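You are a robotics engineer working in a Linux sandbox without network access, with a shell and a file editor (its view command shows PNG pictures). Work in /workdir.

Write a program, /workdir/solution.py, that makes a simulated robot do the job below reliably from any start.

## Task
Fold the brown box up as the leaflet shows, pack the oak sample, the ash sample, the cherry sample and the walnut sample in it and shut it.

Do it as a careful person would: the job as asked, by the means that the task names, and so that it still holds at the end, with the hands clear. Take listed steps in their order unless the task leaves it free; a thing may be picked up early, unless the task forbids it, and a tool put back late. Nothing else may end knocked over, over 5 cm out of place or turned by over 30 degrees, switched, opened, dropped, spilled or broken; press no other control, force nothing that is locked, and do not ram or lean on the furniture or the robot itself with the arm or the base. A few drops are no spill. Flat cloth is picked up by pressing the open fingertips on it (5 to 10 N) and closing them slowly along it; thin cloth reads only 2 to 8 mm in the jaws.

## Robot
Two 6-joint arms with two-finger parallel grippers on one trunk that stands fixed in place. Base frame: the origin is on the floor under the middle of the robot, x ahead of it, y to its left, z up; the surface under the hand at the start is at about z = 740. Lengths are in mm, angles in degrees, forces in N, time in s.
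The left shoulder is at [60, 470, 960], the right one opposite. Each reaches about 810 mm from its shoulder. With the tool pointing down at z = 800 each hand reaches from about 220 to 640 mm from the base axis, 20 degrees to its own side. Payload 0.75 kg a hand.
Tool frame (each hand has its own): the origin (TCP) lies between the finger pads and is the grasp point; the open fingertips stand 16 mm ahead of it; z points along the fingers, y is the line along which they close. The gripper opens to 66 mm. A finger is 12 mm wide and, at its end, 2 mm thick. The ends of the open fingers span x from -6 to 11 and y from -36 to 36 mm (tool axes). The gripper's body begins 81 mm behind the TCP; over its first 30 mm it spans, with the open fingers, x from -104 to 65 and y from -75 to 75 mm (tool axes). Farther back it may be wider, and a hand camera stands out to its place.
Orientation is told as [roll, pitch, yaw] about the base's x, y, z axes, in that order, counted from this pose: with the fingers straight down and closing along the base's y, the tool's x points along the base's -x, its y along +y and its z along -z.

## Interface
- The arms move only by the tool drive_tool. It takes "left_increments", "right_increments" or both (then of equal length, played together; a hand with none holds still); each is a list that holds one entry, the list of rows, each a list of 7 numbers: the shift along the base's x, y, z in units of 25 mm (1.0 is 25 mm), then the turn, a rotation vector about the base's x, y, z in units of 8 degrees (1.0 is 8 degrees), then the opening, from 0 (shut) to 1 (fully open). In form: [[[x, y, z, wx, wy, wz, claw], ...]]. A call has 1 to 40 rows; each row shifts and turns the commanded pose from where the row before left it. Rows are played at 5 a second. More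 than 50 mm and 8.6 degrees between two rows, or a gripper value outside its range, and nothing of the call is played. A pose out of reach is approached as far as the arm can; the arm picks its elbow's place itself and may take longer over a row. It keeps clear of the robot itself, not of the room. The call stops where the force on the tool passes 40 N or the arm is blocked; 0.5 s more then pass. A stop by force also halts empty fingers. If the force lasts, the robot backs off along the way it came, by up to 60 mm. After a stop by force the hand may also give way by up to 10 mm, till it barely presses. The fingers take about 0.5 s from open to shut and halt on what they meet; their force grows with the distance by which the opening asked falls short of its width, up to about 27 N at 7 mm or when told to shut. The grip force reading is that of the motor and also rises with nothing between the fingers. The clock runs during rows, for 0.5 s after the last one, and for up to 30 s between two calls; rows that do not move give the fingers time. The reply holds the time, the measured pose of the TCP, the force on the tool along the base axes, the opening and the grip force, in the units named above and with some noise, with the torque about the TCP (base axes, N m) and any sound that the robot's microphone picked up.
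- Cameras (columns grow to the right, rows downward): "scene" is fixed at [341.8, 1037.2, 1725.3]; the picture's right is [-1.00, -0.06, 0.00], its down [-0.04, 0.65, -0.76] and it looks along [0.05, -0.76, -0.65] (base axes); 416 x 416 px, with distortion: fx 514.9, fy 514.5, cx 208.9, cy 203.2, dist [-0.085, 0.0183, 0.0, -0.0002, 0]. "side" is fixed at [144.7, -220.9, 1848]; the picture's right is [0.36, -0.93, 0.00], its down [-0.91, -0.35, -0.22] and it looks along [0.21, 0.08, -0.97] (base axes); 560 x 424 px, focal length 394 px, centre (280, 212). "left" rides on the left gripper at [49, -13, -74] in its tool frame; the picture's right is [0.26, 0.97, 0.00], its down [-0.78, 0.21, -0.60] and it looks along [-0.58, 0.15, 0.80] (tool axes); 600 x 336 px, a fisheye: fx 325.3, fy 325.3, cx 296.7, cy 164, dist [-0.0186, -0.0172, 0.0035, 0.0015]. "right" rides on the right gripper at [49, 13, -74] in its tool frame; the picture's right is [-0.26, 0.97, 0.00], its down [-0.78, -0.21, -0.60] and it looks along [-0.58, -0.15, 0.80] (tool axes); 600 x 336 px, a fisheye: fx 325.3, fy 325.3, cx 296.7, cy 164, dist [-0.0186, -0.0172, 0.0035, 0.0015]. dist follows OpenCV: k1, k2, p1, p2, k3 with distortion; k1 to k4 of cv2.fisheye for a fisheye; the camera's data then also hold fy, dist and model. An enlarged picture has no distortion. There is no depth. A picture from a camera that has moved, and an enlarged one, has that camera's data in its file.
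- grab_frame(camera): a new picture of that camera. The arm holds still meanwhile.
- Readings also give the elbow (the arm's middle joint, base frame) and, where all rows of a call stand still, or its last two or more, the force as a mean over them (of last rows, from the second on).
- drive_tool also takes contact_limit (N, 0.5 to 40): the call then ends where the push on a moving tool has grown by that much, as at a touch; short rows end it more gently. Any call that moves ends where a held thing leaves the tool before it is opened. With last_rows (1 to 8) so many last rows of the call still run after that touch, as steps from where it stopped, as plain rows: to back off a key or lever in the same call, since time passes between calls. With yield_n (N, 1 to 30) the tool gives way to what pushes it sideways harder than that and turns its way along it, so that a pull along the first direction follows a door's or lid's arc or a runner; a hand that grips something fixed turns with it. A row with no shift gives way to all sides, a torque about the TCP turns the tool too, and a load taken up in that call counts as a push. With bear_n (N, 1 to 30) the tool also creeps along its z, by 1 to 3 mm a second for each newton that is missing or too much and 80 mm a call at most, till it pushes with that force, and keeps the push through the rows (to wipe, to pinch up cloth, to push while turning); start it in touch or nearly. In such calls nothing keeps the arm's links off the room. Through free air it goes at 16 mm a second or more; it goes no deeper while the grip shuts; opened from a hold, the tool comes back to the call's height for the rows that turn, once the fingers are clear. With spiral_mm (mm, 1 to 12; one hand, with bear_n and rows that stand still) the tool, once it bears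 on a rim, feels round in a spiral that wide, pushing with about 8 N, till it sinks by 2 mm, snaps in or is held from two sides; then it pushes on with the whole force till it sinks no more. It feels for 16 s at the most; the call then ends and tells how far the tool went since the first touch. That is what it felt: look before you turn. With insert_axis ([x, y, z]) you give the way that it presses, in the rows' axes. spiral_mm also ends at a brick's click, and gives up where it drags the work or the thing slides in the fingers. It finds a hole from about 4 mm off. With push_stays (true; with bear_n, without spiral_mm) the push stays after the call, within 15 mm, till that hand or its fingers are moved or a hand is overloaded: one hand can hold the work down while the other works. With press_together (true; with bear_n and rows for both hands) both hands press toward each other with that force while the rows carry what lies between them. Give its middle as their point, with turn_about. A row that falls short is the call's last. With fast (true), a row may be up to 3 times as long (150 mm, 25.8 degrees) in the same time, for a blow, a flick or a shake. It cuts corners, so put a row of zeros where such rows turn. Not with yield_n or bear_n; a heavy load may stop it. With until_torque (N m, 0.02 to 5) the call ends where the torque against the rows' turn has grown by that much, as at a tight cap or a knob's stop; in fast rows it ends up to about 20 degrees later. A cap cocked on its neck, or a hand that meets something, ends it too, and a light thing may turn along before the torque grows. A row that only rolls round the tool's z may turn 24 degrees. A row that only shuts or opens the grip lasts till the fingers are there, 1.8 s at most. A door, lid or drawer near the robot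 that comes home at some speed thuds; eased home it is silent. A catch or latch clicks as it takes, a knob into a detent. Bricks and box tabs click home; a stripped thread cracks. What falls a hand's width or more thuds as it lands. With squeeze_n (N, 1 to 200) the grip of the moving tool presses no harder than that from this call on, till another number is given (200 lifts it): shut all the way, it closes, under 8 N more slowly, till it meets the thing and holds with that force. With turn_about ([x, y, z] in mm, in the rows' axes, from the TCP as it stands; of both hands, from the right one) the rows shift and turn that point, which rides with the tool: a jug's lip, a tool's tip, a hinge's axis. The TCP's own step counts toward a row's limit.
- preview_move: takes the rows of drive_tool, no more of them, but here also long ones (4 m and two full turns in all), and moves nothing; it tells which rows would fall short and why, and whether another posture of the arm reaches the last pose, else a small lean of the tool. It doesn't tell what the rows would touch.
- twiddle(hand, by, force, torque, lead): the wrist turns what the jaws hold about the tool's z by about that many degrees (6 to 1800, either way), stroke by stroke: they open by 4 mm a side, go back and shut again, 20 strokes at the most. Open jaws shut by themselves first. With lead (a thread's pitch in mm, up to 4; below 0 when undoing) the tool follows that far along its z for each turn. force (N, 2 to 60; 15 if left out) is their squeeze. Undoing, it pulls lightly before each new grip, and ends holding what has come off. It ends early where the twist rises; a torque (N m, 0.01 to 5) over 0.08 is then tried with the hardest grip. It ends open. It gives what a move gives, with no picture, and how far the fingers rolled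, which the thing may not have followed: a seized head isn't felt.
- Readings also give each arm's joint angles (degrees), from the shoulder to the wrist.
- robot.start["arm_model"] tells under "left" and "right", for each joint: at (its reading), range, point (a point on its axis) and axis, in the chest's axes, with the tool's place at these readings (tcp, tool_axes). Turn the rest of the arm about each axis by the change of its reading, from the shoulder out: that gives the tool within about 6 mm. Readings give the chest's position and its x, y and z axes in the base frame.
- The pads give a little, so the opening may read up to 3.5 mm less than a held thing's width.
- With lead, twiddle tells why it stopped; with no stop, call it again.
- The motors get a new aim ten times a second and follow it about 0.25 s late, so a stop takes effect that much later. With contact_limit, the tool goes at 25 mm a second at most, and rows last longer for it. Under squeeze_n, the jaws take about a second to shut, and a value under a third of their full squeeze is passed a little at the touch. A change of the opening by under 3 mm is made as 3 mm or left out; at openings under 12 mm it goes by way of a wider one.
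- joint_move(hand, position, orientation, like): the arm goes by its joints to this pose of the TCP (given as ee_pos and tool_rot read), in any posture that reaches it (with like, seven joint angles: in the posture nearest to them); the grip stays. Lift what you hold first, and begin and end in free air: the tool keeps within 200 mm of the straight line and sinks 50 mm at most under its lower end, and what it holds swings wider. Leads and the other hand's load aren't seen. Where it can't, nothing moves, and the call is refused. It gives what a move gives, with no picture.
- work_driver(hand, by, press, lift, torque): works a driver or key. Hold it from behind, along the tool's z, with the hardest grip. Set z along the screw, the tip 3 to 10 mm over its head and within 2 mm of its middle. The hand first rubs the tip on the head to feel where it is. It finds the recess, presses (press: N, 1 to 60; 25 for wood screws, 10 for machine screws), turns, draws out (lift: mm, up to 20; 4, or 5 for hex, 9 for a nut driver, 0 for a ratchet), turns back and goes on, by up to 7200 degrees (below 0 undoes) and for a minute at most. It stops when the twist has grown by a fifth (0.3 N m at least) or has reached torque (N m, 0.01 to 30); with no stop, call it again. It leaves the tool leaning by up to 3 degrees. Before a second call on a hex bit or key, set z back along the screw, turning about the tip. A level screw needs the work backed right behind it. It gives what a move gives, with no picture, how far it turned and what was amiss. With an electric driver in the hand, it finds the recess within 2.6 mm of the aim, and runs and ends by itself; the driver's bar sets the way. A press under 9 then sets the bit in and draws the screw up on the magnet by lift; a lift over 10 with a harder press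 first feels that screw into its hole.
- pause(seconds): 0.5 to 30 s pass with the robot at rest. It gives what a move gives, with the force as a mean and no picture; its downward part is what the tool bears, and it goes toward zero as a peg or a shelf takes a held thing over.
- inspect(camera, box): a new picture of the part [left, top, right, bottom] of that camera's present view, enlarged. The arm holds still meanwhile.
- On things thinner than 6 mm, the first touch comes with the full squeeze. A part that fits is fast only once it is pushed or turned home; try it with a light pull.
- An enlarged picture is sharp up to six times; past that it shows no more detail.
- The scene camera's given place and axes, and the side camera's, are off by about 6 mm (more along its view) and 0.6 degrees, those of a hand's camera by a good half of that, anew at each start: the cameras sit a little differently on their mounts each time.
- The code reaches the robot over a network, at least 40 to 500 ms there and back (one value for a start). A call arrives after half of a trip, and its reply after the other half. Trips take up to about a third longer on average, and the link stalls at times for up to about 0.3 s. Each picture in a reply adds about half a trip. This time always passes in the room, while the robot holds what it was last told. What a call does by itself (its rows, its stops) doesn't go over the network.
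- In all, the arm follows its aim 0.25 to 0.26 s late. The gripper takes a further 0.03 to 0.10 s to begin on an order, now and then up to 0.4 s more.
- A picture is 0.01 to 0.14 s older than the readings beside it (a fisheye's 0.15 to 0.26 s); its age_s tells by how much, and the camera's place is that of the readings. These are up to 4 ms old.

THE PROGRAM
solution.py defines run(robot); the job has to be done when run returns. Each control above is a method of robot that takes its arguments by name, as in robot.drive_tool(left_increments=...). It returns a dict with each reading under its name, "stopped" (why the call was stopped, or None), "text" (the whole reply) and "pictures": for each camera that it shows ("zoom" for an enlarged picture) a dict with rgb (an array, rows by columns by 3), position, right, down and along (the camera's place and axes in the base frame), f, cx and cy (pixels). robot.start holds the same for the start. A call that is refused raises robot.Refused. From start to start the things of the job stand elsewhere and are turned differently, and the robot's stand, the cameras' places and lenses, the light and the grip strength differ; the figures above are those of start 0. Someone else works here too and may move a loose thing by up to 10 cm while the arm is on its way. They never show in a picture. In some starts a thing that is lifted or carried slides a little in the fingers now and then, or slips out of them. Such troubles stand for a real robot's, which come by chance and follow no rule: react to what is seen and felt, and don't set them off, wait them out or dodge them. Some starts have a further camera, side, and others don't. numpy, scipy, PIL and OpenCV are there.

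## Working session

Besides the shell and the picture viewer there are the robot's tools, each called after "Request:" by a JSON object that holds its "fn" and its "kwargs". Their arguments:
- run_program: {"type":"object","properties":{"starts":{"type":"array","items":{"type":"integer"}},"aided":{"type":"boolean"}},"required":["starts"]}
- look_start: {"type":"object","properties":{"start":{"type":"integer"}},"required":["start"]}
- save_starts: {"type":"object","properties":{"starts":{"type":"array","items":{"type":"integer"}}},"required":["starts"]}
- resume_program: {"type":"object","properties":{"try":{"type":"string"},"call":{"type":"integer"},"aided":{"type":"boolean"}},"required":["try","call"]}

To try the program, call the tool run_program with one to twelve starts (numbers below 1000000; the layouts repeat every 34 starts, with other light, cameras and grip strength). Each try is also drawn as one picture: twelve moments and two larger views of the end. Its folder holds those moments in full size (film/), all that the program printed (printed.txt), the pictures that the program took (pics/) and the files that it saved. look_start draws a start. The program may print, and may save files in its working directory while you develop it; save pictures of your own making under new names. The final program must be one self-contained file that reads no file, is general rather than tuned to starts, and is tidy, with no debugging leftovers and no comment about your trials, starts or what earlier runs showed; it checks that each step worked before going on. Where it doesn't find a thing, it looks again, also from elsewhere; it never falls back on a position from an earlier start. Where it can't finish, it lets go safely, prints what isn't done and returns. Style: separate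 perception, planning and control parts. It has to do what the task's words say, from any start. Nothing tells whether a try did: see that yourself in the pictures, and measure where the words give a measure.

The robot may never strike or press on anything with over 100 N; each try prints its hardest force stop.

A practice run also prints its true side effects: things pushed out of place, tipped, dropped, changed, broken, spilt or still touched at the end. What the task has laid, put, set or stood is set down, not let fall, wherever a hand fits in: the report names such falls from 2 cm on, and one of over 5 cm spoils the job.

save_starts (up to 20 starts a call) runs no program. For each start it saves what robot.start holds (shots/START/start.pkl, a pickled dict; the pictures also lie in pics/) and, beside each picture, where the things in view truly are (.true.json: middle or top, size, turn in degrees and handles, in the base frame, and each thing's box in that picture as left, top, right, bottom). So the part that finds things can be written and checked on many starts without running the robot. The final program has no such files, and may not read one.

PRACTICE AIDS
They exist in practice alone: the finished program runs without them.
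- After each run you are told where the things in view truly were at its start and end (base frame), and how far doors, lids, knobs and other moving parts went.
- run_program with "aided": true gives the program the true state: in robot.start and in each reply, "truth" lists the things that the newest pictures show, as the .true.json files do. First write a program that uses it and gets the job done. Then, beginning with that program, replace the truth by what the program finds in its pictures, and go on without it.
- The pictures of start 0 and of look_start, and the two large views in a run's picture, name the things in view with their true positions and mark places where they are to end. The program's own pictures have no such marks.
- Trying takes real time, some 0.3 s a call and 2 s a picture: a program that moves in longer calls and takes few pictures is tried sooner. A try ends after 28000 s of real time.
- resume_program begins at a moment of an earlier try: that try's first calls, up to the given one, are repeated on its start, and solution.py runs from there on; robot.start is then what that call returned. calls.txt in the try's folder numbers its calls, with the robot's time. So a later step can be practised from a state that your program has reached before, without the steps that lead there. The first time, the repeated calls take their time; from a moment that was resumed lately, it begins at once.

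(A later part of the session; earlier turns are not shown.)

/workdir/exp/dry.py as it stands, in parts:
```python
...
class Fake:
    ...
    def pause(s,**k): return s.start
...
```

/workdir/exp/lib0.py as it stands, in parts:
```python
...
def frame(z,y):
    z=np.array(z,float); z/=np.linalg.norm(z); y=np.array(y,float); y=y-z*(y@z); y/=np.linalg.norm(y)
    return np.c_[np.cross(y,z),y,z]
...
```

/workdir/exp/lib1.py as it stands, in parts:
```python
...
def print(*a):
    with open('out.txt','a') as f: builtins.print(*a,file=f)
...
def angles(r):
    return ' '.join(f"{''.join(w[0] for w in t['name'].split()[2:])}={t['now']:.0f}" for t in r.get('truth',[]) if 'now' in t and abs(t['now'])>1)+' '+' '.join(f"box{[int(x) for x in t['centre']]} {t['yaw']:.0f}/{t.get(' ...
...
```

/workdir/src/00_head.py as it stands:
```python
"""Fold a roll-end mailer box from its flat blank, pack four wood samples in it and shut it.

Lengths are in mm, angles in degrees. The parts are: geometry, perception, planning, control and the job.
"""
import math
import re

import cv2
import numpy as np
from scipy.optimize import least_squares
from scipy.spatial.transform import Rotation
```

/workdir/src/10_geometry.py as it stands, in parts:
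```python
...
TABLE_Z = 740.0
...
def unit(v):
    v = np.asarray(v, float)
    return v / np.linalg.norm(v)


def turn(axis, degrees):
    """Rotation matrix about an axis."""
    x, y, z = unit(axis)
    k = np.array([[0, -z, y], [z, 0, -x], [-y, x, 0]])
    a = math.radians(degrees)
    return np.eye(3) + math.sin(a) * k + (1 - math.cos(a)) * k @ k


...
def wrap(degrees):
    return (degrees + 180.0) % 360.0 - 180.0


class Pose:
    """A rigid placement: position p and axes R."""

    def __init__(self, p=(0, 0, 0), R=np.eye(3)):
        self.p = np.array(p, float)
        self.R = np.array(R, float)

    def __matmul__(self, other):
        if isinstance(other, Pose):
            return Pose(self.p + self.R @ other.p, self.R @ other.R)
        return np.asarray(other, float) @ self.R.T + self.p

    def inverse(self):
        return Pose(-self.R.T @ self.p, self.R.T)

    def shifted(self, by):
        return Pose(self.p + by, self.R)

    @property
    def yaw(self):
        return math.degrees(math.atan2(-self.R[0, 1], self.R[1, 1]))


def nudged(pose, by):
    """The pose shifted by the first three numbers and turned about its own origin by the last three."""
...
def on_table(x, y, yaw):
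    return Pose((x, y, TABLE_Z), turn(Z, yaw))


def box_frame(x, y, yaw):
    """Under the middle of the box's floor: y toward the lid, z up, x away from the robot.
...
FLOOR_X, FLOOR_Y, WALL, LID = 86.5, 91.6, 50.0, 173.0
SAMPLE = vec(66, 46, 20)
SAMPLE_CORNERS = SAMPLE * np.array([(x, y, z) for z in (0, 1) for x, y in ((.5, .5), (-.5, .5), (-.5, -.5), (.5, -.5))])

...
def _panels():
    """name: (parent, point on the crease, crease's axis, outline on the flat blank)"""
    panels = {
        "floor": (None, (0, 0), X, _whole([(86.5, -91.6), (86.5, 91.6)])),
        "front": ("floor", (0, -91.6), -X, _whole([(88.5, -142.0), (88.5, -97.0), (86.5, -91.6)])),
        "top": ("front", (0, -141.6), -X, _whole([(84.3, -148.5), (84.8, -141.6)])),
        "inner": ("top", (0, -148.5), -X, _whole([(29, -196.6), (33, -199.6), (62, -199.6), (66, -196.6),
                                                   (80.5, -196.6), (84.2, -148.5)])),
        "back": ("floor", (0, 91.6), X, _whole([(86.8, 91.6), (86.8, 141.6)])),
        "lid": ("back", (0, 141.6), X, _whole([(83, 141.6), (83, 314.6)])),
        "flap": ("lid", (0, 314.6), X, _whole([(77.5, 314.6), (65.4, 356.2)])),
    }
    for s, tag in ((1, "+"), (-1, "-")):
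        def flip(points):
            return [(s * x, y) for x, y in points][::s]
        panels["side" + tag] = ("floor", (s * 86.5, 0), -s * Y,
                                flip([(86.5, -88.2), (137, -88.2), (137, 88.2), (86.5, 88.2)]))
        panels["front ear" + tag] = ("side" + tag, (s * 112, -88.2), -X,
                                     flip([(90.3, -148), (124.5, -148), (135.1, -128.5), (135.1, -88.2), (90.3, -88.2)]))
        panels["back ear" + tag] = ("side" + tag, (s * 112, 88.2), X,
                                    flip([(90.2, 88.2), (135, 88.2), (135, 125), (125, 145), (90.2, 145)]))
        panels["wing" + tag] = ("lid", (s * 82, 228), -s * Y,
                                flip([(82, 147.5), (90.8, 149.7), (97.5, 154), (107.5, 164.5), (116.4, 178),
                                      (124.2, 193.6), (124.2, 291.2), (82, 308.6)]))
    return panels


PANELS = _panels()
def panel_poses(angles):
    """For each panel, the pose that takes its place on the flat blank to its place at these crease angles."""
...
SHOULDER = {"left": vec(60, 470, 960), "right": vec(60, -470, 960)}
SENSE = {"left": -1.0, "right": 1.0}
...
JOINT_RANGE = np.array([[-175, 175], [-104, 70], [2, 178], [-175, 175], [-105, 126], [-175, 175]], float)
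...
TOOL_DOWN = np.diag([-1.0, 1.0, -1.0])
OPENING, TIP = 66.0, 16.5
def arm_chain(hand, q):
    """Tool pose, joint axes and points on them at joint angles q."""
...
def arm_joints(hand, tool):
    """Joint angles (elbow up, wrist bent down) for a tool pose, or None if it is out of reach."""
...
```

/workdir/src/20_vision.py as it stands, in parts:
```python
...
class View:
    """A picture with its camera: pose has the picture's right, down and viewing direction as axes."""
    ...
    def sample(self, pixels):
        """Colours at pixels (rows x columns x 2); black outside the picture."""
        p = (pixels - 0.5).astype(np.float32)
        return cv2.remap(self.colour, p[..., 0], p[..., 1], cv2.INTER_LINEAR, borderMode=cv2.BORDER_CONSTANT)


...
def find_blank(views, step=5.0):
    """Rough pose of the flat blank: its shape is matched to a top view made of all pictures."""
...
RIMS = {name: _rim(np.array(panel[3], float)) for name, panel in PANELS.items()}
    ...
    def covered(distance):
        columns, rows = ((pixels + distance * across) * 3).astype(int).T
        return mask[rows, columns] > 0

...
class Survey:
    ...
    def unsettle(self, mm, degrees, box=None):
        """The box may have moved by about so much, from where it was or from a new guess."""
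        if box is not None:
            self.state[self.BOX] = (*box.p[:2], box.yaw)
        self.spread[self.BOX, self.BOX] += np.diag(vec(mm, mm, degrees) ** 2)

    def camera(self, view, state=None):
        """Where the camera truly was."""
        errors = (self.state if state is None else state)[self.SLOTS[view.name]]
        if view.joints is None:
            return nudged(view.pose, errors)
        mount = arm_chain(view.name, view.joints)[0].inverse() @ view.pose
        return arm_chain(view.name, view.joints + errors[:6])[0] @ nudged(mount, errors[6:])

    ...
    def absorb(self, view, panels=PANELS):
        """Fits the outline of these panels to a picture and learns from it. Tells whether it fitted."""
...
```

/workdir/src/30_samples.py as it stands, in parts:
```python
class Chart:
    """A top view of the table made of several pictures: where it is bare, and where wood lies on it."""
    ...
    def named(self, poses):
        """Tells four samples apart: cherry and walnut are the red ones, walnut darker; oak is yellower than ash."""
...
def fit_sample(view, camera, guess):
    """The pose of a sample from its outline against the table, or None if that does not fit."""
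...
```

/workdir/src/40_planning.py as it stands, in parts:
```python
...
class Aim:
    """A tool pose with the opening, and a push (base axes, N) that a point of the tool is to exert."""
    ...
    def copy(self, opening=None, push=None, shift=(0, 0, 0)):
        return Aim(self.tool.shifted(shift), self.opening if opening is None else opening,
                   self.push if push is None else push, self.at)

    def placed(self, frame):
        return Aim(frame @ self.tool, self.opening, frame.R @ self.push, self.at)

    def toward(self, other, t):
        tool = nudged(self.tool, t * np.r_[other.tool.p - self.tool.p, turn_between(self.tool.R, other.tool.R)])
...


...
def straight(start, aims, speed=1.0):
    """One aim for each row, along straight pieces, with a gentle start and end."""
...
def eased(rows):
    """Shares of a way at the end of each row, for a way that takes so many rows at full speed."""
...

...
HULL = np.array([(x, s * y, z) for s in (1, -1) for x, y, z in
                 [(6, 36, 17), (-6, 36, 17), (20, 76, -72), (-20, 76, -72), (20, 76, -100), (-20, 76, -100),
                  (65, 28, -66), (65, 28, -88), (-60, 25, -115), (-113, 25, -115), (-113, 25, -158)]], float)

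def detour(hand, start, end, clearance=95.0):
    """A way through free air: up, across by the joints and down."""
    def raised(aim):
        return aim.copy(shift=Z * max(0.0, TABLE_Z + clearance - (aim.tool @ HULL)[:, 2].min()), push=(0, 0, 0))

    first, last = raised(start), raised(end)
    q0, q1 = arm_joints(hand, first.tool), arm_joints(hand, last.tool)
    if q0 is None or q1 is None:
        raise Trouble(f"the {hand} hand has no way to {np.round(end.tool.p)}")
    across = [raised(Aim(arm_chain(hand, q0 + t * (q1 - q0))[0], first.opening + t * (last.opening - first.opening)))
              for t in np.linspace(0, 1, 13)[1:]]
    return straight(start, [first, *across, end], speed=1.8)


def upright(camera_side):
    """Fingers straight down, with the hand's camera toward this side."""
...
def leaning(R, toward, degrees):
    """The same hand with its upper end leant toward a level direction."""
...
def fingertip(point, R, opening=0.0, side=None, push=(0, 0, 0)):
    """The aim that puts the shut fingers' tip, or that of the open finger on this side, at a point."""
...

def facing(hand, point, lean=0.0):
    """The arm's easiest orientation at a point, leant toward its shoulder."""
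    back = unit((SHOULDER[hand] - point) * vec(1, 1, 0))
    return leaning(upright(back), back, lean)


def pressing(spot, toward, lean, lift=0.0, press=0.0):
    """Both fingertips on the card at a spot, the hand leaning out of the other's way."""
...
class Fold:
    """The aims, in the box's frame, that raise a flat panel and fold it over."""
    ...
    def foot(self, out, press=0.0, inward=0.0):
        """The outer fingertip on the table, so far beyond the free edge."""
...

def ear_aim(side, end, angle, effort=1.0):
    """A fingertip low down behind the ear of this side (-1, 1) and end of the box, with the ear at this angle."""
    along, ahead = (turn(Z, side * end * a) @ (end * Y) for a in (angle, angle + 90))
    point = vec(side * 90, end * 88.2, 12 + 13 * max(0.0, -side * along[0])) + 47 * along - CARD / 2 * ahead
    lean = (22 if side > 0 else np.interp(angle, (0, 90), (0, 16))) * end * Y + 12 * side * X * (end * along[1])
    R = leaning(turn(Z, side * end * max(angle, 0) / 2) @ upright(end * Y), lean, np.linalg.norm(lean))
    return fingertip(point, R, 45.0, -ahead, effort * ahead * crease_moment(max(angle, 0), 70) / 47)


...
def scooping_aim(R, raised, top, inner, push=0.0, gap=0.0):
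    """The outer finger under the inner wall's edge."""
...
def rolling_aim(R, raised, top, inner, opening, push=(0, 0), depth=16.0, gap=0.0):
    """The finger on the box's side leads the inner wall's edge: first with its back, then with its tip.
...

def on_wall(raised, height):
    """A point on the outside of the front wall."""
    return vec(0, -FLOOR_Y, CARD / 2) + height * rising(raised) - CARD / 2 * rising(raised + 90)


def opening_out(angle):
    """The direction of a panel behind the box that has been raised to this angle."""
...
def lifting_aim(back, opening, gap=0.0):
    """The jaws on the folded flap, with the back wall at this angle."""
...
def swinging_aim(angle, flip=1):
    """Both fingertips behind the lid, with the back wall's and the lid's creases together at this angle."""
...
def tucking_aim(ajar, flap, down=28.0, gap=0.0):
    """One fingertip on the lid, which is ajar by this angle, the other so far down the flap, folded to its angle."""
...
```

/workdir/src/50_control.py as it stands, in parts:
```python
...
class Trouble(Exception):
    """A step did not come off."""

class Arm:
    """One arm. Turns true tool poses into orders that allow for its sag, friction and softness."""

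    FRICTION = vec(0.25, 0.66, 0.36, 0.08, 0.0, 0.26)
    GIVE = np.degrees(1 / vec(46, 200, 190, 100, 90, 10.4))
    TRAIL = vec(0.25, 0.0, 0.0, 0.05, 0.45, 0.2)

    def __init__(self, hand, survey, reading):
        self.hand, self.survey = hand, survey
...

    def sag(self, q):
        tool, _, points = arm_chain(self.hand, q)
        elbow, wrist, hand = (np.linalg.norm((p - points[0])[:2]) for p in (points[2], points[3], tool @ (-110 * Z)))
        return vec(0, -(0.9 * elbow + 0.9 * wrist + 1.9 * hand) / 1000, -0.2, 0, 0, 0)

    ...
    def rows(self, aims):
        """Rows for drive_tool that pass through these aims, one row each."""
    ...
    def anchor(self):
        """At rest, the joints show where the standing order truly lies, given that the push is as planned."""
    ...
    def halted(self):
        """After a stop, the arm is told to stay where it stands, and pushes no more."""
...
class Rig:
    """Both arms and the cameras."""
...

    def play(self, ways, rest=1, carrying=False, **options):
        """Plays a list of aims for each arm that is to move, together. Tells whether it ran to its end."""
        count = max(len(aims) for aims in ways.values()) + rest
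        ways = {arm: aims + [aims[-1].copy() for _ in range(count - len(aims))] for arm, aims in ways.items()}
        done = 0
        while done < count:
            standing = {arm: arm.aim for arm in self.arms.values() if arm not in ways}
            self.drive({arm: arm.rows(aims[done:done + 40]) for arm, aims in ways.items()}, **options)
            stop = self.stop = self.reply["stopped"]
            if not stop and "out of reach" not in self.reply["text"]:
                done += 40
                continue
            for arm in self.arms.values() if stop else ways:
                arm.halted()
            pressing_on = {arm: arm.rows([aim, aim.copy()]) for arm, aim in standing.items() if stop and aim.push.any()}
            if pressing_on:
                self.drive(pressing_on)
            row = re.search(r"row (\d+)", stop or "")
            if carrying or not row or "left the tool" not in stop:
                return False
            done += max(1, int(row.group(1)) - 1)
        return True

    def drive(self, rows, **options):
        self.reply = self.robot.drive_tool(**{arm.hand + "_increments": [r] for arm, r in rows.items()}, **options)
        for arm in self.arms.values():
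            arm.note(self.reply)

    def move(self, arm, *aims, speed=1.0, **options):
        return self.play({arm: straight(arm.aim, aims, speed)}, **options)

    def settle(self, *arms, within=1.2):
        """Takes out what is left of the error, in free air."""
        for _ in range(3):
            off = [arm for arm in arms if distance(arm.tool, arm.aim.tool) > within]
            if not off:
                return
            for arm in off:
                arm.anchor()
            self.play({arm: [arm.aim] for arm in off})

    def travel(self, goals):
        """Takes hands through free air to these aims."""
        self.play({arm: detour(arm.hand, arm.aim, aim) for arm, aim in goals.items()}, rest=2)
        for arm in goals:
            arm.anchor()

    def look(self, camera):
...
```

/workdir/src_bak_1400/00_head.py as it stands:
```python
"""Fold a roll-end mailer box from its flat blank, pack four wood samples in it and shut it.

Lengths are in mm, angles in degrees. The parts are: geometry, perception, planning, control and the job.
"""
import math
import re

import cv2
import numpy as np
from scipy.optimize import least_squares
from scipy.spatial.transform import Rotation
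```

```bash
cd /workdir && python3 - <<'EOF'
p='src/40_planning.py'; s=open(p).read()
s=s.replace('''        return Aim(frame @ self.tool, self.opening, frame.R @ self.push, self.at)
''','''        """The same aim in the base frame. In a mirrored frame the two fingers change places."""
        tool, swap = frame @ self.tool, vec(1, np.sign(np.linalg.det(frame.R)), 1)
        return Aim(Pose(tool.p, tool.R * swap), self.opening, frame.R @ self.push, self.at * swap)
''')
s=s.replace("def detour(hand, start, end, clearance=95.0):","def detour(hand, start, end, clearance):")
s=s.replace('''def facing(hand, point, lean=0.0):
    """The arm's easiest orientation at a point, leant toward its shoulder."""
    back = unit((SHOULDER[hand] - point) * vec(1, 1, 0))
    return leaning(upright(back), back, lean)
''','''def facing(hand, point, lean=0.0, tilt=0.0, spin=0.0):
    """The arm's easiest orientation at a point, leant toward its shoulder, tilted aside and spun about the fingers."""
    back = unit((SHOULDER[hand] - point) * vec(1, 1, 0))
    return turn(back, SENSE[hand] * tilt) @ leaning(turn(Z, SENSE[hand] * spin) @ upright(back), back, lean)


def comfortable(hand, tool, headroom=100.0):
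    """Whether the arm takes this pose, and one above it, with room to spare in its joints and toward its stand."""
    hull = tool @ HULL
    postures = [arm_joints(hand, tool.shifted(up * Z)) for up in (0, headroom)]
    return (hull[hull[:, 2] < 900, 0] > 190).all() and all(
        q is not None and q[2] > 33 and q[4] > 20 and (np.abs(q - JOINT_RANGE.T) > 12).all()
        and (JOINT_RANGE[:, 0] < q).all() and (q < JOINT_RANGE[:, 1]).all() for q in postures)


def viewing(point, R, distance):
    """The aim from which the hand's camera sees a point between the open fingers, from this distance."""
    return Aim(Pose(point - R @ (vec(49, 0, -74) + distance * vec(-0.5, 0, 0.865)), R), OPENING)


def resting(hand):
    return Aim(arm_chain(hand, vec(5, -15, 105, 0, 90, 0))[0], OPENING)


def between(start, end, t):
    return box_frame(*(start.p + t * (end.p - start.p))[:2], start.yaw + t * wrap(end.yaw - start.yaw))


def working_place(box):
    """Where the blank is folded: square to the robot, within reach of both hands."""
    return box_frame(395, -55, 0) if box.R[1, 1] > 0 else box_frame(395, 55, 180)


def sliding_aims(hand, points, opening, press):
    """Aims that slide a thing along these points by pressing on it, or None if the arm cannot."""
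    way = unit(points[-1] - points[0] + 1e-6 * X)
    for lean in (0, 10, -10, 20, -20, 30, 40):
        R = facing(hand, (points[0] + points[-1]) / 2, lean)
        aims = [fingertip(point, R, opening, push=press * (0.35 * way - Z)) for point in points]
        if comfortable(hand, aims[0].tool) and comfortable(hand, aims[-1].tool):
            return aims
    return None


def dragging_aims(hand, frames, ys):
    """Aims that drag the blank through these frames, by the first spot at these ys that stays over the table."""
    for spot in (vec(x, y, CARD) for y in ys for x in (0, 60, -60)):
        points = [frame @ spot for frame in frames]
        aims = points[0][0] > 275 and sliding_aims(hand, points, 0, 9)
        if aims:
            return aims
    raise Trouble(f"the {hand} hand cannot reach the blank")


def work_zone(start, end):
    """What the blank sweeps on its way from one pose to another, and what the fingers need in front of it."""
    outlines = [np.insert(np.array(panel[3], float), 2, 0, axis=1) for panel in PANELS.values()]
    return ([between(start, end, t) @ outline for t in np.linspace(0, 1, 16) for outline in outlines]
            + [end @ [(-30, -230, 0), (30, -230, 0), (0, 0, 0)]])


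def gripping_aim(hand, sample, opening=OPENING):
    """The jaws across a sample, the hand leaning along it; None if the arm cannot take it where it lies."""
    along = sample.R[:, 0] * np.sign(sample.R[:, 0] @ (SHOULDER[hand] - sample.p))
    for side in (along, -along):
        aim = fingertip(sample.p + 8 * Z, leaning(upright(side), side, 15), opening)
        if comfortable(hand, aim.tool) and (aim.tool @ HULL)[2:6, 0].max() < 620:
            return aim
    return None


def parking_place(chart, hand, sample, fixed, zone, others):
    """The nearest place where a sample is out of the way and easy to take."""
    ground = chart.GROUND
    reach = np.linalg.norm((ground - SHOULDER[hand])[..., :2], axis=2)
    room = np.minimum.reduce([chart.room(fixed) - 75, chart.room(zone) - 75, chart.room(others) - 75,
                              reach - 260, 520 - reach, ground[..., 0] - 300])
    cost = np.linalg.norm(ground - sample.p, axis=2) + 30 * np.maximum(-room, 0)
    point = ground[np.unravel_index(cost.argmin(), cost.shape)]
    return Pose(point, facing(hand, point) @ TOOL_DOWN)


def slide_into_reach(chart, hand, sample, blocked):
    """Aims that slide a sample by the shortest free straight way to where it can be taken."""
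    top = sample.p + SAMPLE[2] * Z
    outline = sample @ SAMPLE_CORNERS
    blocked = blocked & ~chart.covered([outline])
    for length in range(50, 300, 25):
        for way in (turn(Z, a) @ unit((SHOULDER[hand] - top) * vec(1, 1, 0)) for a in sorted(range(-180, 180, 15), key=abs)):
            if (all(gripping_aim(hand, sample.shifted(way * (length - short))) for short in (0, 30))
                    and not blocked[chart.covered([np.vstack([outline, outline + way * (length + 10)])])].any()):
                aims = sliding_aims(hand, [top + way * length * t for t in (0, *eased(length / 10))], 28, 8)
                if aims:
                    return aims
    raise Trouble("a sample lies out of reach")
''')
open(p,'w').write(s)

p='src/50_control.py'; s=open(p).read()
s=s.replace('''class Arm:''','''class Slipped(Trouble):
    """What a hand carried has left it."""


class Arm:''')
a=s.index('    def play(self'); b=s.index('    def drive(self')
s=s[:a]+'''    def play(self, ways, rest=1, carrying=False, **options):
        """Plays a list of aims for each arm that is to move, together."""
        count = max(len(aims) for aims in ways.values()) + rest
        ways = {arm: aims + [aims[-1].copy() for _ in range(count - len(aims))] for arm, aims in ways.items()}
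        done = 0
        while done < count:
            standing = {arm: arm.aim for arm in self.arms.values() if arm not in ways}
            self.drive({arm: arm.rows(aims[done:done + 40]) for arm, aims in ways.items()}, **options)
            stop = self.reply["stopped"]
            if not stop and "out of reach" not in self.reply["text"]:
                done += 40
                continue
            for arm in self.arms.values() if stop else ways:
                arm.halted()
            pressing_on = {arm: arm.rows([aim, aim.copy()]) for arm, aim in standing.items() if stop and aim.push.any()}
            if pressing_on:
                self.drive(pressing_on)
            if not stop or "left the tool" not in stop:
                raise Trouble(stop or "a pose was out of reach")
            if carrying:
                raise Slipped("a sample slipped from the fingers")
            row = re.search(r"row (\\d+)", stop)
            done += max(1, int(row.group(1)) - 1) if row else 40

'''+s[b:]
s=s.replace("        return self.play({arm: straight(arm.aim, aims, speed)}, **options)","        self.play({arm: straight(arm.aim, aims, speed)}, **options)")
s=s.replace("def settle(self, *arms, within=1.2):","def settle(self, arm, **options):")
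s=s.replace('''            off = [arm for arm in arms if distance(arm.tool, arm.aim.tool) > within]
            if not off:
                return
            for arm in off:
                arm.anchor()
            self.play({arm: [arm.aim] for arm in off})
''','''            if arm.astray < 1.5:
                return
            arm.anchor()
            self.play({arm: [arm.aim]}, **options)
''')
s=s.replace('''    def travel(self, goals):
        """Takes hands through free air to these aims."""
        self.play({arm: detour(arm.hand, arm.aim, aim) for arm, aim in goals.items()}, rest=2)
        for arm in goals:
            arm.anchor()
''','''    def travel(self, goals, clearance=95.0, **options):
        """Takes hands through free air to these aims."""
        self.play({arm: detour(arm.hand, arm.aim, aim, clearance) for arm, aim in goals.items()}, rest=2, **options)
        for arm in goals:
            arm.anchor()

    def lift(self, arm, by):
        """Stops pushing and goes straight up."""
        free = arm.aim.copy(push=(0, 0, 0))
        self.move(arm, free, free.copy(shift=by * Z), speed=1.5, rest=0)

    def grip(self, arm, opening, rest=2, **options):
        self.play({arm: [arm.aim.copy(opening=opening)]}, rest=rest, **options)
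''')
s=s.replace('''    def sag(self, q):''','''    @property
    def astray(self):
        """How far the tool is from its aim."""
        return distance(self.tool, self.aim.tool)

    def sag(self, q):''')
open(p,'w').write(s)
EOF
cat > src/60_job.py <<'EOF'


# ======================================================================================
# The job
# ======================================================================================

class Scout:
    """Moves the cameras about and keeps track of the box and the samples."""

    def __init__(self, rig):
        self.rig, self.survey = rig, rig.survey
        self.cameras = [name for name in ("scene", "side") if name in rig.robot.start["pictures"]]
        self.samples, self.chart, self.fixed = {}, None, None

    def arm_at(self, point):
        return self.rig.arms["left" if point[1] > 0 else "right"]

    def look_at(self, points, distance=280, **turns):
        """Each hand takes a picture of the point on its side."""
        goals = {}
        for point in points:
            arm = self.arm_at(point)
            goals[arm] = viewing(point, facing(arm.hand, point, **turns), distance)
        self.rig.travel(goals, clearance(self.survey.angles))
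        return [self.rig.look(arm.hand) for arm in goals]

    def overview(self):
        """Pictures of both ends of the table, and from the fixed cameras."""
        views = []
        for x, y, lean in ((540, 330, 0), (400, 480, -15)):
            views += self.look_at([vec(x, y, TABLE_Z), vec(x, -y, TABLE_Z)], 330, lean=lean)
        return views + [self.rig.look(name) for name in self.cameras]

    def ends(self):
        """Points near the two ends of the blank, one for each hand to look at."""
        ends = sorted(self.survey.box @ [(0, 220, 0), (0, -110, 0)], key=lambda point: -point[1])
        return [np.clip(ends[0], (340, 130, 0), (450, 300, 1e3)), np.clip(ends[1], (340, -300, 0), (450, -130, 1e3))]

    def explore(self):
        """Finds the blank and the samples, and learns from the blank how far the arms' readings are off."""
        start = self.rig.robot.start["pictures"]
        views = [View(start[name], name) for name in self.cameras]
        views += [View(start[hand], hand, arm.joints) for hand, arm in self.rig.arms.items()]
        self.survey.unsettle(25, 5, find_blank(views)[0])
        fitted = [self.survey.absorb(view) for view in views]
        for distance, lean, tilt, spin in ((300, -15, 0, 0), (260, 0, -20, -75), (260, 0, 20, 75), (280, -25, -25, 0)):
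            for view in self.look_at(self.ends(), distance, lean=lean, tilt=tilt, spin=spin):
                fitted.append(self.survey.absorb(view))
                views.append(view)
        views += self.overview()
        self.chart = Chart(views, self.survey)
        blocks = self.chart.blocks()
        if len(blocks) < 4:
            raise Trouble("not all samples are to be seen")
        self.samples = self.chart.named(blocks[:4])
        movable = self.chart.covered(work_zone(self.survey.box, self.survey.box)[:-1] + self.outlines())
        bare = cv2.morphologyEx(np.uint8(self.chart.bare), cv2.MORPH_CLOSE, np.ones((5, 5))) > 0
        self.fixed = ~bare & (self.chart.room(movable) > 20)

    def outlines(self, but=None):
        return [pose @ SAMPLE_CORNERS for name, pose in self.samples.items() if name != but]

    def see_box(self, arm, mm=3.0, degrees=1.0):
        """Measures the box's place anew, from where the hand is."""
        self.survey.unsettle(mm, degrees)
        return self.survey.absorb(self.rig.look(arm.hand))

    def see_blank(self):
        self.survey.unsettle(10, 3)
        return [self.survey.absorb(view) for view in self.look_at(self.ends(), lean=-10)]

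    def search(self):
        """Looks all over the table for the samples that are not packed yet."""
        blocks = Chart(self.overview(), self.survey).blocks(0.55)
        gaps = [[np.linalg.norm(block.p - pose.p) for block in blocks] for pose in self.samples.values()]
        names = list(self.samples)
        for i, j in zip(*linear_sum_assignment(np.square(gaps))):
            self.samples[names[i]] = blocks[j]

    def see_sample(self, name):
        """Hovers over a sample and measures its pose. Gives the arm that did."""
        for _ in range(4):
            guess = self.samples[name]
            arm = self.arm_at(guess.p)
            aim = gripping_aim(arm.hand, guess) or (sliding_aims(arm.hand, [guess.p + SAMPLE[2] * Z], 0, 0) or [None])[0]
            if aim is None:
                raise Trouble(f"the {name} sample lies out of reach")
            self.rig.travel({arm: viewing(guess.p + 10 * Z, aim.tool.R, 205)}, clearance(self.survey.angles, arm.tool.p, guess.p))
            view = self.rig.look(arm.hand)
            others = [pose for other, pose in self.samples.items() if other != name]
            blocks = [block for block in Chart([view], self.survey).blocks(0.5)
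                      if all(np.linalg.norm(block.p - other.p) > 35 for other in others)]
            block = min(blocks, key=lambda block: np.linalg.norm(block.p - guess.p), default=None)
            pose = block and np.linalg.norm(block.p - guess.p) < 160 and fit_sample(view, self.survey.camera(view), block)
            if not pose:
                self.search()
                continue
            self.samples[name] = pose
            if np.linalg.norm(pose.p - guess.p) < 25 and abs(wrap(2 * (pose.yaw - guess.yaw))) < 50:
                return arm
        raise Trouble(f"the {name} sample is not to be seen")


class Packer:
    """Handles the samples."""

    def __init__(self, rig, scout):
        self.rig, self.scout, self.survey = rig, scout, rig.survey
        self.slots = [vec(x, y, CARD) for x in (31, -31) for y in (46, -32)]

    def slide(self, arm, name):
        """Slides a sample to where the hand can take it."""
        rig, scout, box = self.rig, self.scout, self.survey.box
        blocked = scout.fixed | scout.chart.covered(scout.outlines(name) + work_zone(box, box)[:-1])
        aims = slide_into_reach(scout.chart, arm.hand, scout.samples[name], blocked)
        rig.travel({arm: aims[0].copy(push=(0, 0, 0), shift=15 * Z)}, 60)
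        rig.move(arm, aims[0].copy(push=aims[0].push * Z))
        rig.play({arm: aims}, rest=2)
        rig.lift(arm, 40)
        scout.samples[name] = scout.samples[name].shifted(aims[-1].tool.p - aims[0].tool.p)

    def reach_for(self, name):
        """Hovers over a sample, having slid it into reach if need be. Gives the arm and its grip."""
        for _ in range(4):
            arm = self.scout.see_sample(name)
            aim = gripping_aim(arm.hand, self.scout.samples[name])
            if aim:
                return arm, aim
            self.slide(arm, name)
        raise Trouble(f"the {name} sample does not come into reach")

    def take(self, name):
        """Grips a sample and lifts it off the table. Gives the arm."""
        rig = self.rig
        for _ in range(4):
            arm, aim = self.reach_for(name)
            rig.travel({arm: aim.copy(shift=24 * Z)}, 32)
            rig.settle(arm)
            rig.move(arm, aim)
            if arm.astray < 8:
                rig.grip(arm, 0, squeeze_n=200)
                if abs(arm.width + 1.5 - SAMPLE[1]) < 4:
                    rig.move(arm, arm.aim.copy(shift=30 * Z), carrying=True, rest=0)
                    return arm
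                rig.grip(arm, OPENING)
            rig.lift(arm, 40)
        raise Trouble(f"the {name} sample cannot be gripped")

    def set_down(self, arm, aim):
        rig = self.rig
        rig.settle(arm, carrying=True)
        rig.move(arm, aim.copy(opening=0, shift=4 * Z), aim.copy(opening=0, push=-5 * Z), speed=0.7, carrying=True)
        rig.grip(arm, 56)
        rig.lift(arm, 55)

    def shift(self, name, carry):
        """Takes a sample and has it carried somewhere; finds and takes it again if it slips."""
        for _ in range(4):
            try:
                return carry(self.take(name), name)
            except Slipped:
                arm = self.scout.arm_at(self.scout.samples[name].p)
                self.scout.samples[name] = on_table(*arm.tool.p[:2], Pose(R=arm.tool.R).yaw)
                self.rig.grip(arm, OPENING)
        raise Trouble(f"the {name} sample keeps slipping")

    def make_room(self):
        """Brings all samples within reach and out of the blank's way."""
        scout, chart, box = self.scout, self.scout.chart, self.survey.box
        zone = chart.covered(work_zone(box, working_place(box)))

        def park(arm, name):
            place = parking_place(chart, arm.hand, scout.samples[name], scout.fixed, zone, chart.covered(scout.outlines(name)))
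            aim = gripping_aim(arm.hand, place, 0)
            self.rig.travel({arm: aim.copy(shift=30 * Z)}, 38, carrying=True)
            self.set_down(arm, aim)
            scout.samples[name] = place

        for name in scout.samples:
            if not gripping_aim(scout.arm_at(scout.samples[name].p).hand, scout.samples[name]):
                self.reach_for(name)
            if chart.room(zone)[chart.covered([scout.samples[name] @ SAMPLE_CORNERS])].min() < 28:
                self.shift(name, park)

    def stow(self, arm, name):
        """Carries the held sample into the box and sets it down on the free place nearest to that arm's end."""
        rig, box = self.rig, self.survey.box
        end = np.sign((box.inverse() @ SHOULDER[arm.hand])[1])
        slot = max(self.slots, key=lambda slot: end * slot[1])
        aim = fingertip(slot + 8 * Z, leaning(upright(end * Y), end * Y, 15), 0).placed(box)
        height = clearance(self.survey.angles, arm.tool.p, box @ slot)
        entry = [aim.copy(shift=box.R @ vec(0, 170, height - 11))] if end > 0 else []
        entry.append(aim.copy(shift=70 * Z))
        rig.travel({arm: entry[0]}, height, carrying=True)
        rig.move(arm, *entry[1:], aim.copy(shift=28 * Z), carrying=True)
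        self.set_down(arm, aim)
        self.slots = [other for other in self.slots if other is not slot]
        del self.scout.samples[name]
        rig.move(arm, *[aim.copy(opening=OPENING) for aim in reversed(entry)], speed=1.5)
        rig.look(arm.hand)
        point = vec(400, 350 * np.sign(SHOULDER[arm.hand][1]), TABLE_Z)
        rig.travel({arm: viewing(point, facing(arm.hand, point), 280)}, height)

    def pack(self, name):
        self.shift(name, self.stow)


class Folder:
    """Folds the box. The fore hand works at its front, the aft hand at its lid; one holds while the other folds."""

    def __init__(self, rig, scout):
        self.rig, self.scout, self.survey = rig, scout, rig.survey
        self.angles = self.survey.angles

    @property
    def aft(self):
        return self.scout.arm_at(self.survey.box.R[:, 1])

    @property
    def fore(self):
        return self.scout.arm_at(-self.survey.box.R[:, 1])

    def move(self, arm, *aims, **options):
        """Like the rig's, with the aims in the box's frame."""
        self.rig.move(arm, *[aim.placed(self.survey.box) for aim in aims], **options)

    def travel(self, arm, aim):
        aim = aim.placed(self.survey.box)
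        self.rig.travel({arm: aim}, clearance(self.angles, arm.tool.p, aim.tool.p))

    def withdraw(self, arm, *by):
        free = arm.aim.copy(push=(0, 0, 0))
        self.rig.move(arm, free, free.copy(shift=self.survey.box.R @ by), speed=1.5, rest=0)

    def hold(self, arm, spot, toward, lean, press):
        """Presses the box down on the table."""
        self.travel(arm, pressing(spot, toward, lean, 22))
        self.move(arm, pressing(spot, toward, lean, 3))
        self.rig.settle(arm)
        self.move(arm, pressing(spot, toward, lean, 0, press))

    def hold_roll(self):
        self.hold(self.fore, vec(0, -88, WALL), -Y, 45, 15)

    def lay_out(self):
        """Drags the blank to the working place with a fingertip of each hand."""
        rig = self.rig
        for _ in range(5):
            self.scout.see_blank()
            box = self.survey.box
            place = working_place(box)
            if np.linalg.norm(box.p - place.p) < 12 and abs(wrap(box.yaw - place.yaw)) < 3:
                return
            frames = [between(box, place, t) for t in (0, *eased(3 + distance(box, place) / 9))]
            ways = {self.fore: dragging_aims(self.fore.hand, frames, (-80, -50)),
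                    self.aft: dragging_aims(self.aft.hand, frames, (270, 230, 200))}
            rig.travel({arm: aims[0].copy(push=(0, 0, 0), shift=12 * Z) for arm, aims in ways.items()})
            rig.play({arm: straight(arm.aim, [aims[0].copy(push=aims[0].push * Z)]) for arm, aims in ways.items()})
            rig.play(ways, rest=2)
            self.survey.unsettle(10, 3, place)
            rig.play({arm: straight(arm.aim, [arm.aim.copy(push=(0, 0, 0), shift=up * Z) for up in (0, 15)]) for arm in ways})
        raise Trouble("the blank does not come to its place")

    def nip(self, arm, fold, top):
        """Gets a flat panel off the table: pinches it between its crease and its edge and rolls the hand."""
        rig, level = self.rig, -3.5
        self.travel(arm, fold.nip(level, fold.span, lift=40, out=7))
        for _ in range(4):
            self.scout.see_box(arm)
            self.move(arm, fold.nip(level, fold.span, lift=4, out=7))
            rig.settle(arm)
            self.move(arm, fold.nip(level, fold.span, out=7, press=6),
                      fold.nip(level, fold.span, out=-1, press=6, inward=6), speed=0.6)
            self.move(arm, fold.nip(level, fold.span, press=22, inward=5), rest=0)
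            rig.grip(arm, fold.width - 10, rest=0, squeeze_n=10)
            width = arm.width + 2
            self.move(arm, *[fold.nip(roll, width, press=22, inward=5).copy(opening=fold.width - 10)
                             for roll in np.linspace(0, top, 6)], speed=0.8, rest=3)
            held = arm.width > width - 9
            self.move(arm, fold.nip(top, OPENING, press=6), fold.nip(top / 2, OPENING, press=6),
                      fold.nip(0, OPENING, press=3), fold.nip(0, OPENING, lift=2), rest=0)
            if held:
                return
            self.move(arm, fold.nip(0, OPENING, lift=40, out=7))
        raise Trouble(f"the {fold.name} does not come off the table")

    def sweep(self, arm, fold, top, dwell):
        """Gets a fingertip under a nipped panel and folds it well over, so that it keeps part of the angle."""
        self.move(arm, fold.foot(6), fold.foot(6, 5), fold.foot(-2, 5, 6), speed=0.6)
        self.move(arm, *[fold.behind(angle) for angle in np.linspace(12, top - 18, 16)])
        arm.anchor()
        self.move(arm, *[fold.behind(angle) for angle in np.linspace(top - 18, top, 4)], rest=5 * dwell, speed=0.7)
        back = 0.6 * top - 12
        self.move(arm, *[fold.behind(angle, effort=max(0, angle - back - 15) / (top - back))
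                         for angle in np.linspace(top, back, 8)], speed=1.3)
        self.rig.lift(arm, 55)

    def fold_up(self, arm, fold, nip, top, dwell, stays):
        self.nip(arm, fold, nip)
        self.sweep(arm, fold, top, dwell)
        self.angles[fold.name] = stays
        self.rig.look(arm.hand)

    def fold_ear(self, arm, side, end, top):
        self.travel(arm, ear_aim(side, end, -20).copy(shift=55 * Z))
        self.scout.see_box(arm)
        self.move(arm, *[ear_aim(side, end, angle) for angle in np.linspace(-20, top, 12)], speed=0.8, rest=20)
        self.move(arm, *[ear_aim(side, end, angle, 0) for angle in np.linspace(top, 50, 6)],
                  ear_aim(side, end, 50, 0).copy(shift=50 * Z), speed=1.2)
        self.angles[("back ear" if end > 0 else "front ear") + TAG[side]] = 85 if end > 0 else 78
        self.rig.look(arm.hand)

    def raise_sides(self):
        self.hold(self.aft, vec(0, 72, 0), Y, 42, 20)
        for side in (1, -1):
            self.fold_up(self.fore, side_fold(side, -55), 27, 138, 6, 80)

    def fold_front_ears(self):
        arm = self.fore
        for side, top in ((1, 143), (-1, 136)):
            self.fold_ear(arm, side, -1, top)
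        for fold in (side_fold(-1, -20), side_fold(1, -20)):
            self.travel(arm, fold.behind(62, effort=0).copy(shift=30 * Z))
            self.move(arm, fold.behind(62, effort=0), fold.behind(80, effort=0), fold.behind(92, effort=0.5), speed=0.7, rest=3)
            self.move(arm, fold.behind(70, effort=0), fold.behind(70, effort=0).copy(shift=35 * Z))

    def roll_front(self):
        """Raises the front wall, rolls the inner wall over the ears and presses its tabs into the slots."""
        rig, arm, R = self.rig, self.fore, upright(-X)
        self.nip(arm, Fold("inner wall", vec(0, -148.5, 0), -Y, 48.1, 170, R, 12), 30)
        self.move(arm, *[fingertip(vec(0, y, z), leaning(R, -Y, 35), OPENING, -Y, push)
                         for y, z, push in ((-204, 6, 0 * Z), (-204, 0, -3 * Z), (-191, 0, 3 * (Y - Z)))], speed=0.6)
        self.move(arm, *[scooping_aim(R, *way) for way in ((5, 9, 8, 1), (20, 12, 10, 1.5), (36, 13, 10, 1.5))], speed=0.6)
        self.move(arm, *[scooping_aim(R, *way) for way in ((22, 8, 6), (12, 4, 4), (10, 4, 4, 0, 22))])
        rig.lift(arm, 45)
        behind = rolling_aim(R, 14, 5, 5, 20, gap=12)
        self.move(arm, behind.copy(shift=45 * Z), behind, squeeze_n=200)
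        rig.settle(arm)
        for stretch in ROLL:
            self.move(arm, *[rolling_aim(R, *way) for way in stretch], speed=0.5)
            if arm.astray > 32:
                raise Trouble("the front wall jams")
        self.move(arm, pinching_aim(13, 24, 3), speed=0.5)
        shut = pinching_aim(13, 10).placed(self.survey.box)
        rig.play({arm: [arm.aim.toward(shut, t) for t in (0.25, 0.5, 0.75, 1)] + [shut.copy(opening=0)]}, rest=3)
        for press in (15, 26, 0):
            self.move(arm, pinching_aim(11, 10, press).copy(opening=0), rest=2 * (press > 0))
        rig.grip(arm, 35)
        rig.lift(arm, 60)
        self.angles.update({name: 89.5 for name in ("side+", "side-", "front", "top", "inner", "front ear+", "front ear-")})
        above = fingertip(vec(0, -86.5, 62), upright(-Y), OPENING)
        self.travel(arm, above)
        rig.settle(arm)
        for press in (8, 16, 24):
            self.move(arm, above.copy(shift=-9 * Z, push=-press * Z), rest=2)
        rig.lift(arm, 60)
        rig.look(arm.hand)

    def crease_lid(self):
        """Folds the lid's wings and flap, while the lid still lies on the table."""
        wings = [Fold("wing" + TAG[side], vec(side * 82, 245, 0), side * X, 42.2, 161, upright(-Y)) for side in (1, -1)]
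        self.rig.lift(self.aft, 60)
        self.travel(self.aft, wings[0].nip(0, 60, lift=80))
        self.hold(self.fore, vec(0, 150, 0), -Y, 45, 20)
        for wing in wings:
            self.fold_up(self.aft, wing, 24, 165, 5, 96)
        self.fold_up(self.aft, Fold("flap", vec(0, 314.6, 0), Y, 41.6, 155, upright(-X)), 24, 95, 0, 45)
        self.rig.lift(self.fore, 70)

    def fold_back_ears(self):
        self.hold_roll()
        for side in (1, -1):
            self.fold_ear(self.aft, side, 1, 143)
        self.rig.lift(self.aft, 20)

    def swing(self, start, top, flip):
        """Gets two fingertips behind the raised lid and swings it up with the back wall."""
        self.travel(self.aft, swinging_aim(start, flip).copy(shift=45 * opening_out(start + 8)))
        self.move(self.aft, *[swinging_aim(angle, flip) for angle in np.linspace(start, 62, 8)], speed=1.2)
        self.move(self.aft, *[swinging_aim(angle, flip) for angle in np.linspace(62, top, 10)])

    def raise_back(self):
        """Lifts the lid by its flap, then folds the back wall up against the ears."""
        rig, arm = self.rig, self.aft
        self.travel(arm, lifting_aim(0, 40, 70))
        rig.lift(self.fore, 40)
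        self.hold(self.fore, vec(0, -45, 0), -Y, 10, 14)
        self.scout.see_box(arm)
        self.move(arm, lifting_aim(0, 40))
        rig.settle(arm)
        rig.grip(arm, 0, squeeze_n=200)
        self.move(arm, *[lifting_aim(angle, 0) for angle in np.linspace(0, 54, 8)], rest=15)
        self.move(arm, *[lifting_aim(angle, 0) for angle in np.linspace(54, 22, 5)], speed=1.3, rest=0)
        self.move(arm, lifting_aim(22, 50), lifting_aim(22, 50, 45))
        self.angles["back"] = 18
        rig.look(arm.hand)
        self.swing(6.5, 100, 1)
        rig.robot.pause(seconds=5)
        self.move(arm, *[swinging_aim(angle).copy(push=(0, 0, 0)) for angle in np.linspace(100, 25, 12)],
                  swinging_aim(25).copy(push=(0, 0, 0), shift=45 * opening_out(33)), speed=1.4)
        self.angles["back"] = 35
        self.withdraw(arm, 0, 70, 40)
        rig.lift(self.fore, 80)
        self.travel(self.fore, viewing(vec(0, 0, 0), upright(-Y), 260))
        self.scout.see_box(self.fore)

    def shut(self):
        """Swings the lid down, tucks its flap in behind the front wall and presses it home."""
        rig, aft, fore = self.rig, self.aft, self.fore
        self.travel(fore, viewing(vec(0, 0, 0), upright(-Y), 260))
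        self.scout.see_box(fore)
        self.hold_roll()
        self.swing(22, 134, -1)
        self.withdraw(fore, 0, -80, 60)
        self.move(aft, *[swinging_aim(angle, -1) for angle in np.linspace(134, 155, 5)], speed=0.7)
        if aft.astray > 9:
            raise Trouble("the lid's wings do not go in")
        self.angles.update(back=88, lid=67)
        self.travel(fore, tucking_aim(25, 40, gap=25).copy(shift=vec(0, -70, 20)))
        self.move(fore, tucking_aim(25, 40, gap=25), tucking_aim(25, 40, gap=8))
        rig.settle(fore)
        self.move(fore, tucking_aim(25, 40), tucking_aim(22, 46), speed=0.7)
        if fore.astray > 12:
            raise Trouble("the fingers miss the flap")
        self.withdraw(aft, 0, 60, 10)
        self.move(aft, backstop_aim(112, 75), backstop_aim(108, 8), backstop_aim(95, 6), speed=1.3)
        rig.settle(aft)
        self.move(aft, backstop_aim(95, 0, 3), backstop_aim(95, 0, 14), speed=0.7)
        box = self.survey.box
        self.survey.unsettle(0, 0, box.shifted(box.R @ Y * ((box.inverse() @ (aft.tool @ aft.aim.at))[1] - 94.5)))
        self.move(fore, tucking_aim(21, 60), tucking_aim(19.5, 75), tucking_aim(19, 90), speed=0.6)
        fore.anchor()
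        self.move(fore, tucking_aim(18, 103), speed=0.6)
        self.move(fore, tucking_aim(13, 101, 26), speed=0.5)
        self.move(fore, tucking_aim(8, 95, 17), speed=0.5)
        self.move(fore, tucking_aim(6, 45, 12), tucking_aim(0, 0, 9).copy(push=-4 * Z), speed=0.6, rest=25)
        self.move(fore, tucking_aim(0, 0, 9, gap=5), tucking_aim(0, 0, 9, gap=70))
        self.move(aft, backstop_aim(95, 0), backstop_aim(110, 10), backstop_aim(130, 120), speed=1.5)
        self.angles.update({"back": 89, "lid": 91, "flap": 88, "wing+": 92, "wing-": 92})
        self.travel(fore, viewing(vec(0, 0, 0), upright(-Y), 260))
        self.scout.see_box(fore)


def plan(rig):
    """The steps, each with what is left undone without it."""
    scout = Scout(rig)
    folder, packer = Folder(rig, scout), Packer(rig, scout)
    return [("finding the box and the samples", scout.explore),
            ("making room", packer.make_room),
            ("laying the blank out", folder.lay_out),
            ("raising the sides", folder.raise_sides),
            ("folding the front ears", folder.fold_front_ears),
            ("rolling the front wall", folder.roll_front),
            ("folding the lid's wings and flap", folder.crease_lid),
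            ("folding the back ears", folder.fold_back_ears),
            ("raising the back wall", folder.raise_back),
            *[(f"packing the {name} sample", partial(packer.pack, name)) for name in ("oak", "ash", "cherry", "walnut")],
            ("shutting the box", folder.shut)]


def run(robot):
    rig = Rig(robot)
    steps = plan(rig)
    for index, (_, step) in enumerate(steps):
        try:
            step()
        except (Trouble, robot.Refused) as trouble:
            print(f"Stopped: {trouble}. Not done: " + ", ".join(what for what, _ in steps[index:]) + ".")
            break
EOF
python3 - <<'EOF'
p='/workdir/src/00_head.py'; s=open(p).read()
s=s.replace("import re\n","import re\nfrom functools import partial\n").replace("import least_squares","import least_squares, linear_sum_assignment")
open(p,'w').write(s)
p='/workdir/src/10_geometry.py'; s=open(p).read()
s=s.replace('''    for s, tag in ((1, "+"), (-1, "-")):''','''    for s, tag in TAG.items():''').replace("SAMPLE = vec(66, 46, 20)\n",'TAG = {1: "+", -1: "-"}\nSAMPLE = vec(66, 46, 20)\n')
open(p,'w').write(s)
p='/workdir/src/40_planning.py'; s=open(p).read()
s=s.replace('''def ear_aim(''','''def side_fold(side, y):
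    return Fold("side" + TAG[side], vec(side * FLOOR_X, y, 0), side * X, 50.5, 176, upright(Y))


def ear_aim(''')
s=s.replace('''def on_wall(raised''','''# Stretches of the roll: the three creases' angles, the opening, and the push along y and z.
ROLL = (((14, 5, 5, 20, (1, 0)), (25, 10, 9, 20, (2.5, 0)), (33, 18, 15, 20, (3, -1.5)), (36, 30, 20, 30, (2.5, -1.5))),
        ((39, 44, 21, 40, (2, -1.5)), (43, 56, 21, 50, (1.5, -2))),
        ((60, 58, 20, 58, (1, -2.5)), (74, 60, 20, 58, (0.5, -3))),
        ((80, 68, 20, 58, (0, -4)),),
        ((81, 80, 20, 58, (-1.5, -6)),),
        ((82, 75, 35, 58, (-2.5, -8)),),
        ((84, 70, 55, 58, (-3, -8)),),
        ((86, 72, 68, 58, (-3, -6)),),
        ((86, 72, 68, None, (0, -5)),),
        ((88, 80, 78, None, (0, -4)),))


def pinching_aim(height, opening, press=0.0):
    """The jaws on the foot of the front wall and of the inner wall."""
    return fingertip(vec(0, opening / 2 - 93.1, height), upright(-X), opening, push=-press * Z)


def on_wall(raised''')
s+='''

def backstop_aim(y, height, press=0.0):
    """Both fingertips behind the back wall."""
    R, at = leaning(upright(-Y), Y, 15), vec(5.5, 0, TIP)
    return Aim(Pose(vec(0, y, height) - R @ at, R), OPENING, -press * Z, at)
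'''
s=s.replace('''def detour(''','''def clearance(box, angles, start, end):
    """How high the fingertips have to go between two points, to pass over the box."""
    poses = panel_poses(angles)
    points = box @ np.vstack([poses[name] @ RIMS[name][0][1] for name in PANELS])
    way = (end - start)[:2]
    shares = np.clip((points - start)[:, :2] @ way / (way @ way + 1), 0, 1)
    near = np.linalg.norm((points - start)[:, :2] - shares[:, None] * way, axis=1) < 110
    return max(95.0, points[near, 2].max(initial=0) - TABLE_Z + 30)


def detour(''')
open(p,'w').write(s)
EOF
```

```text
(no output)
```

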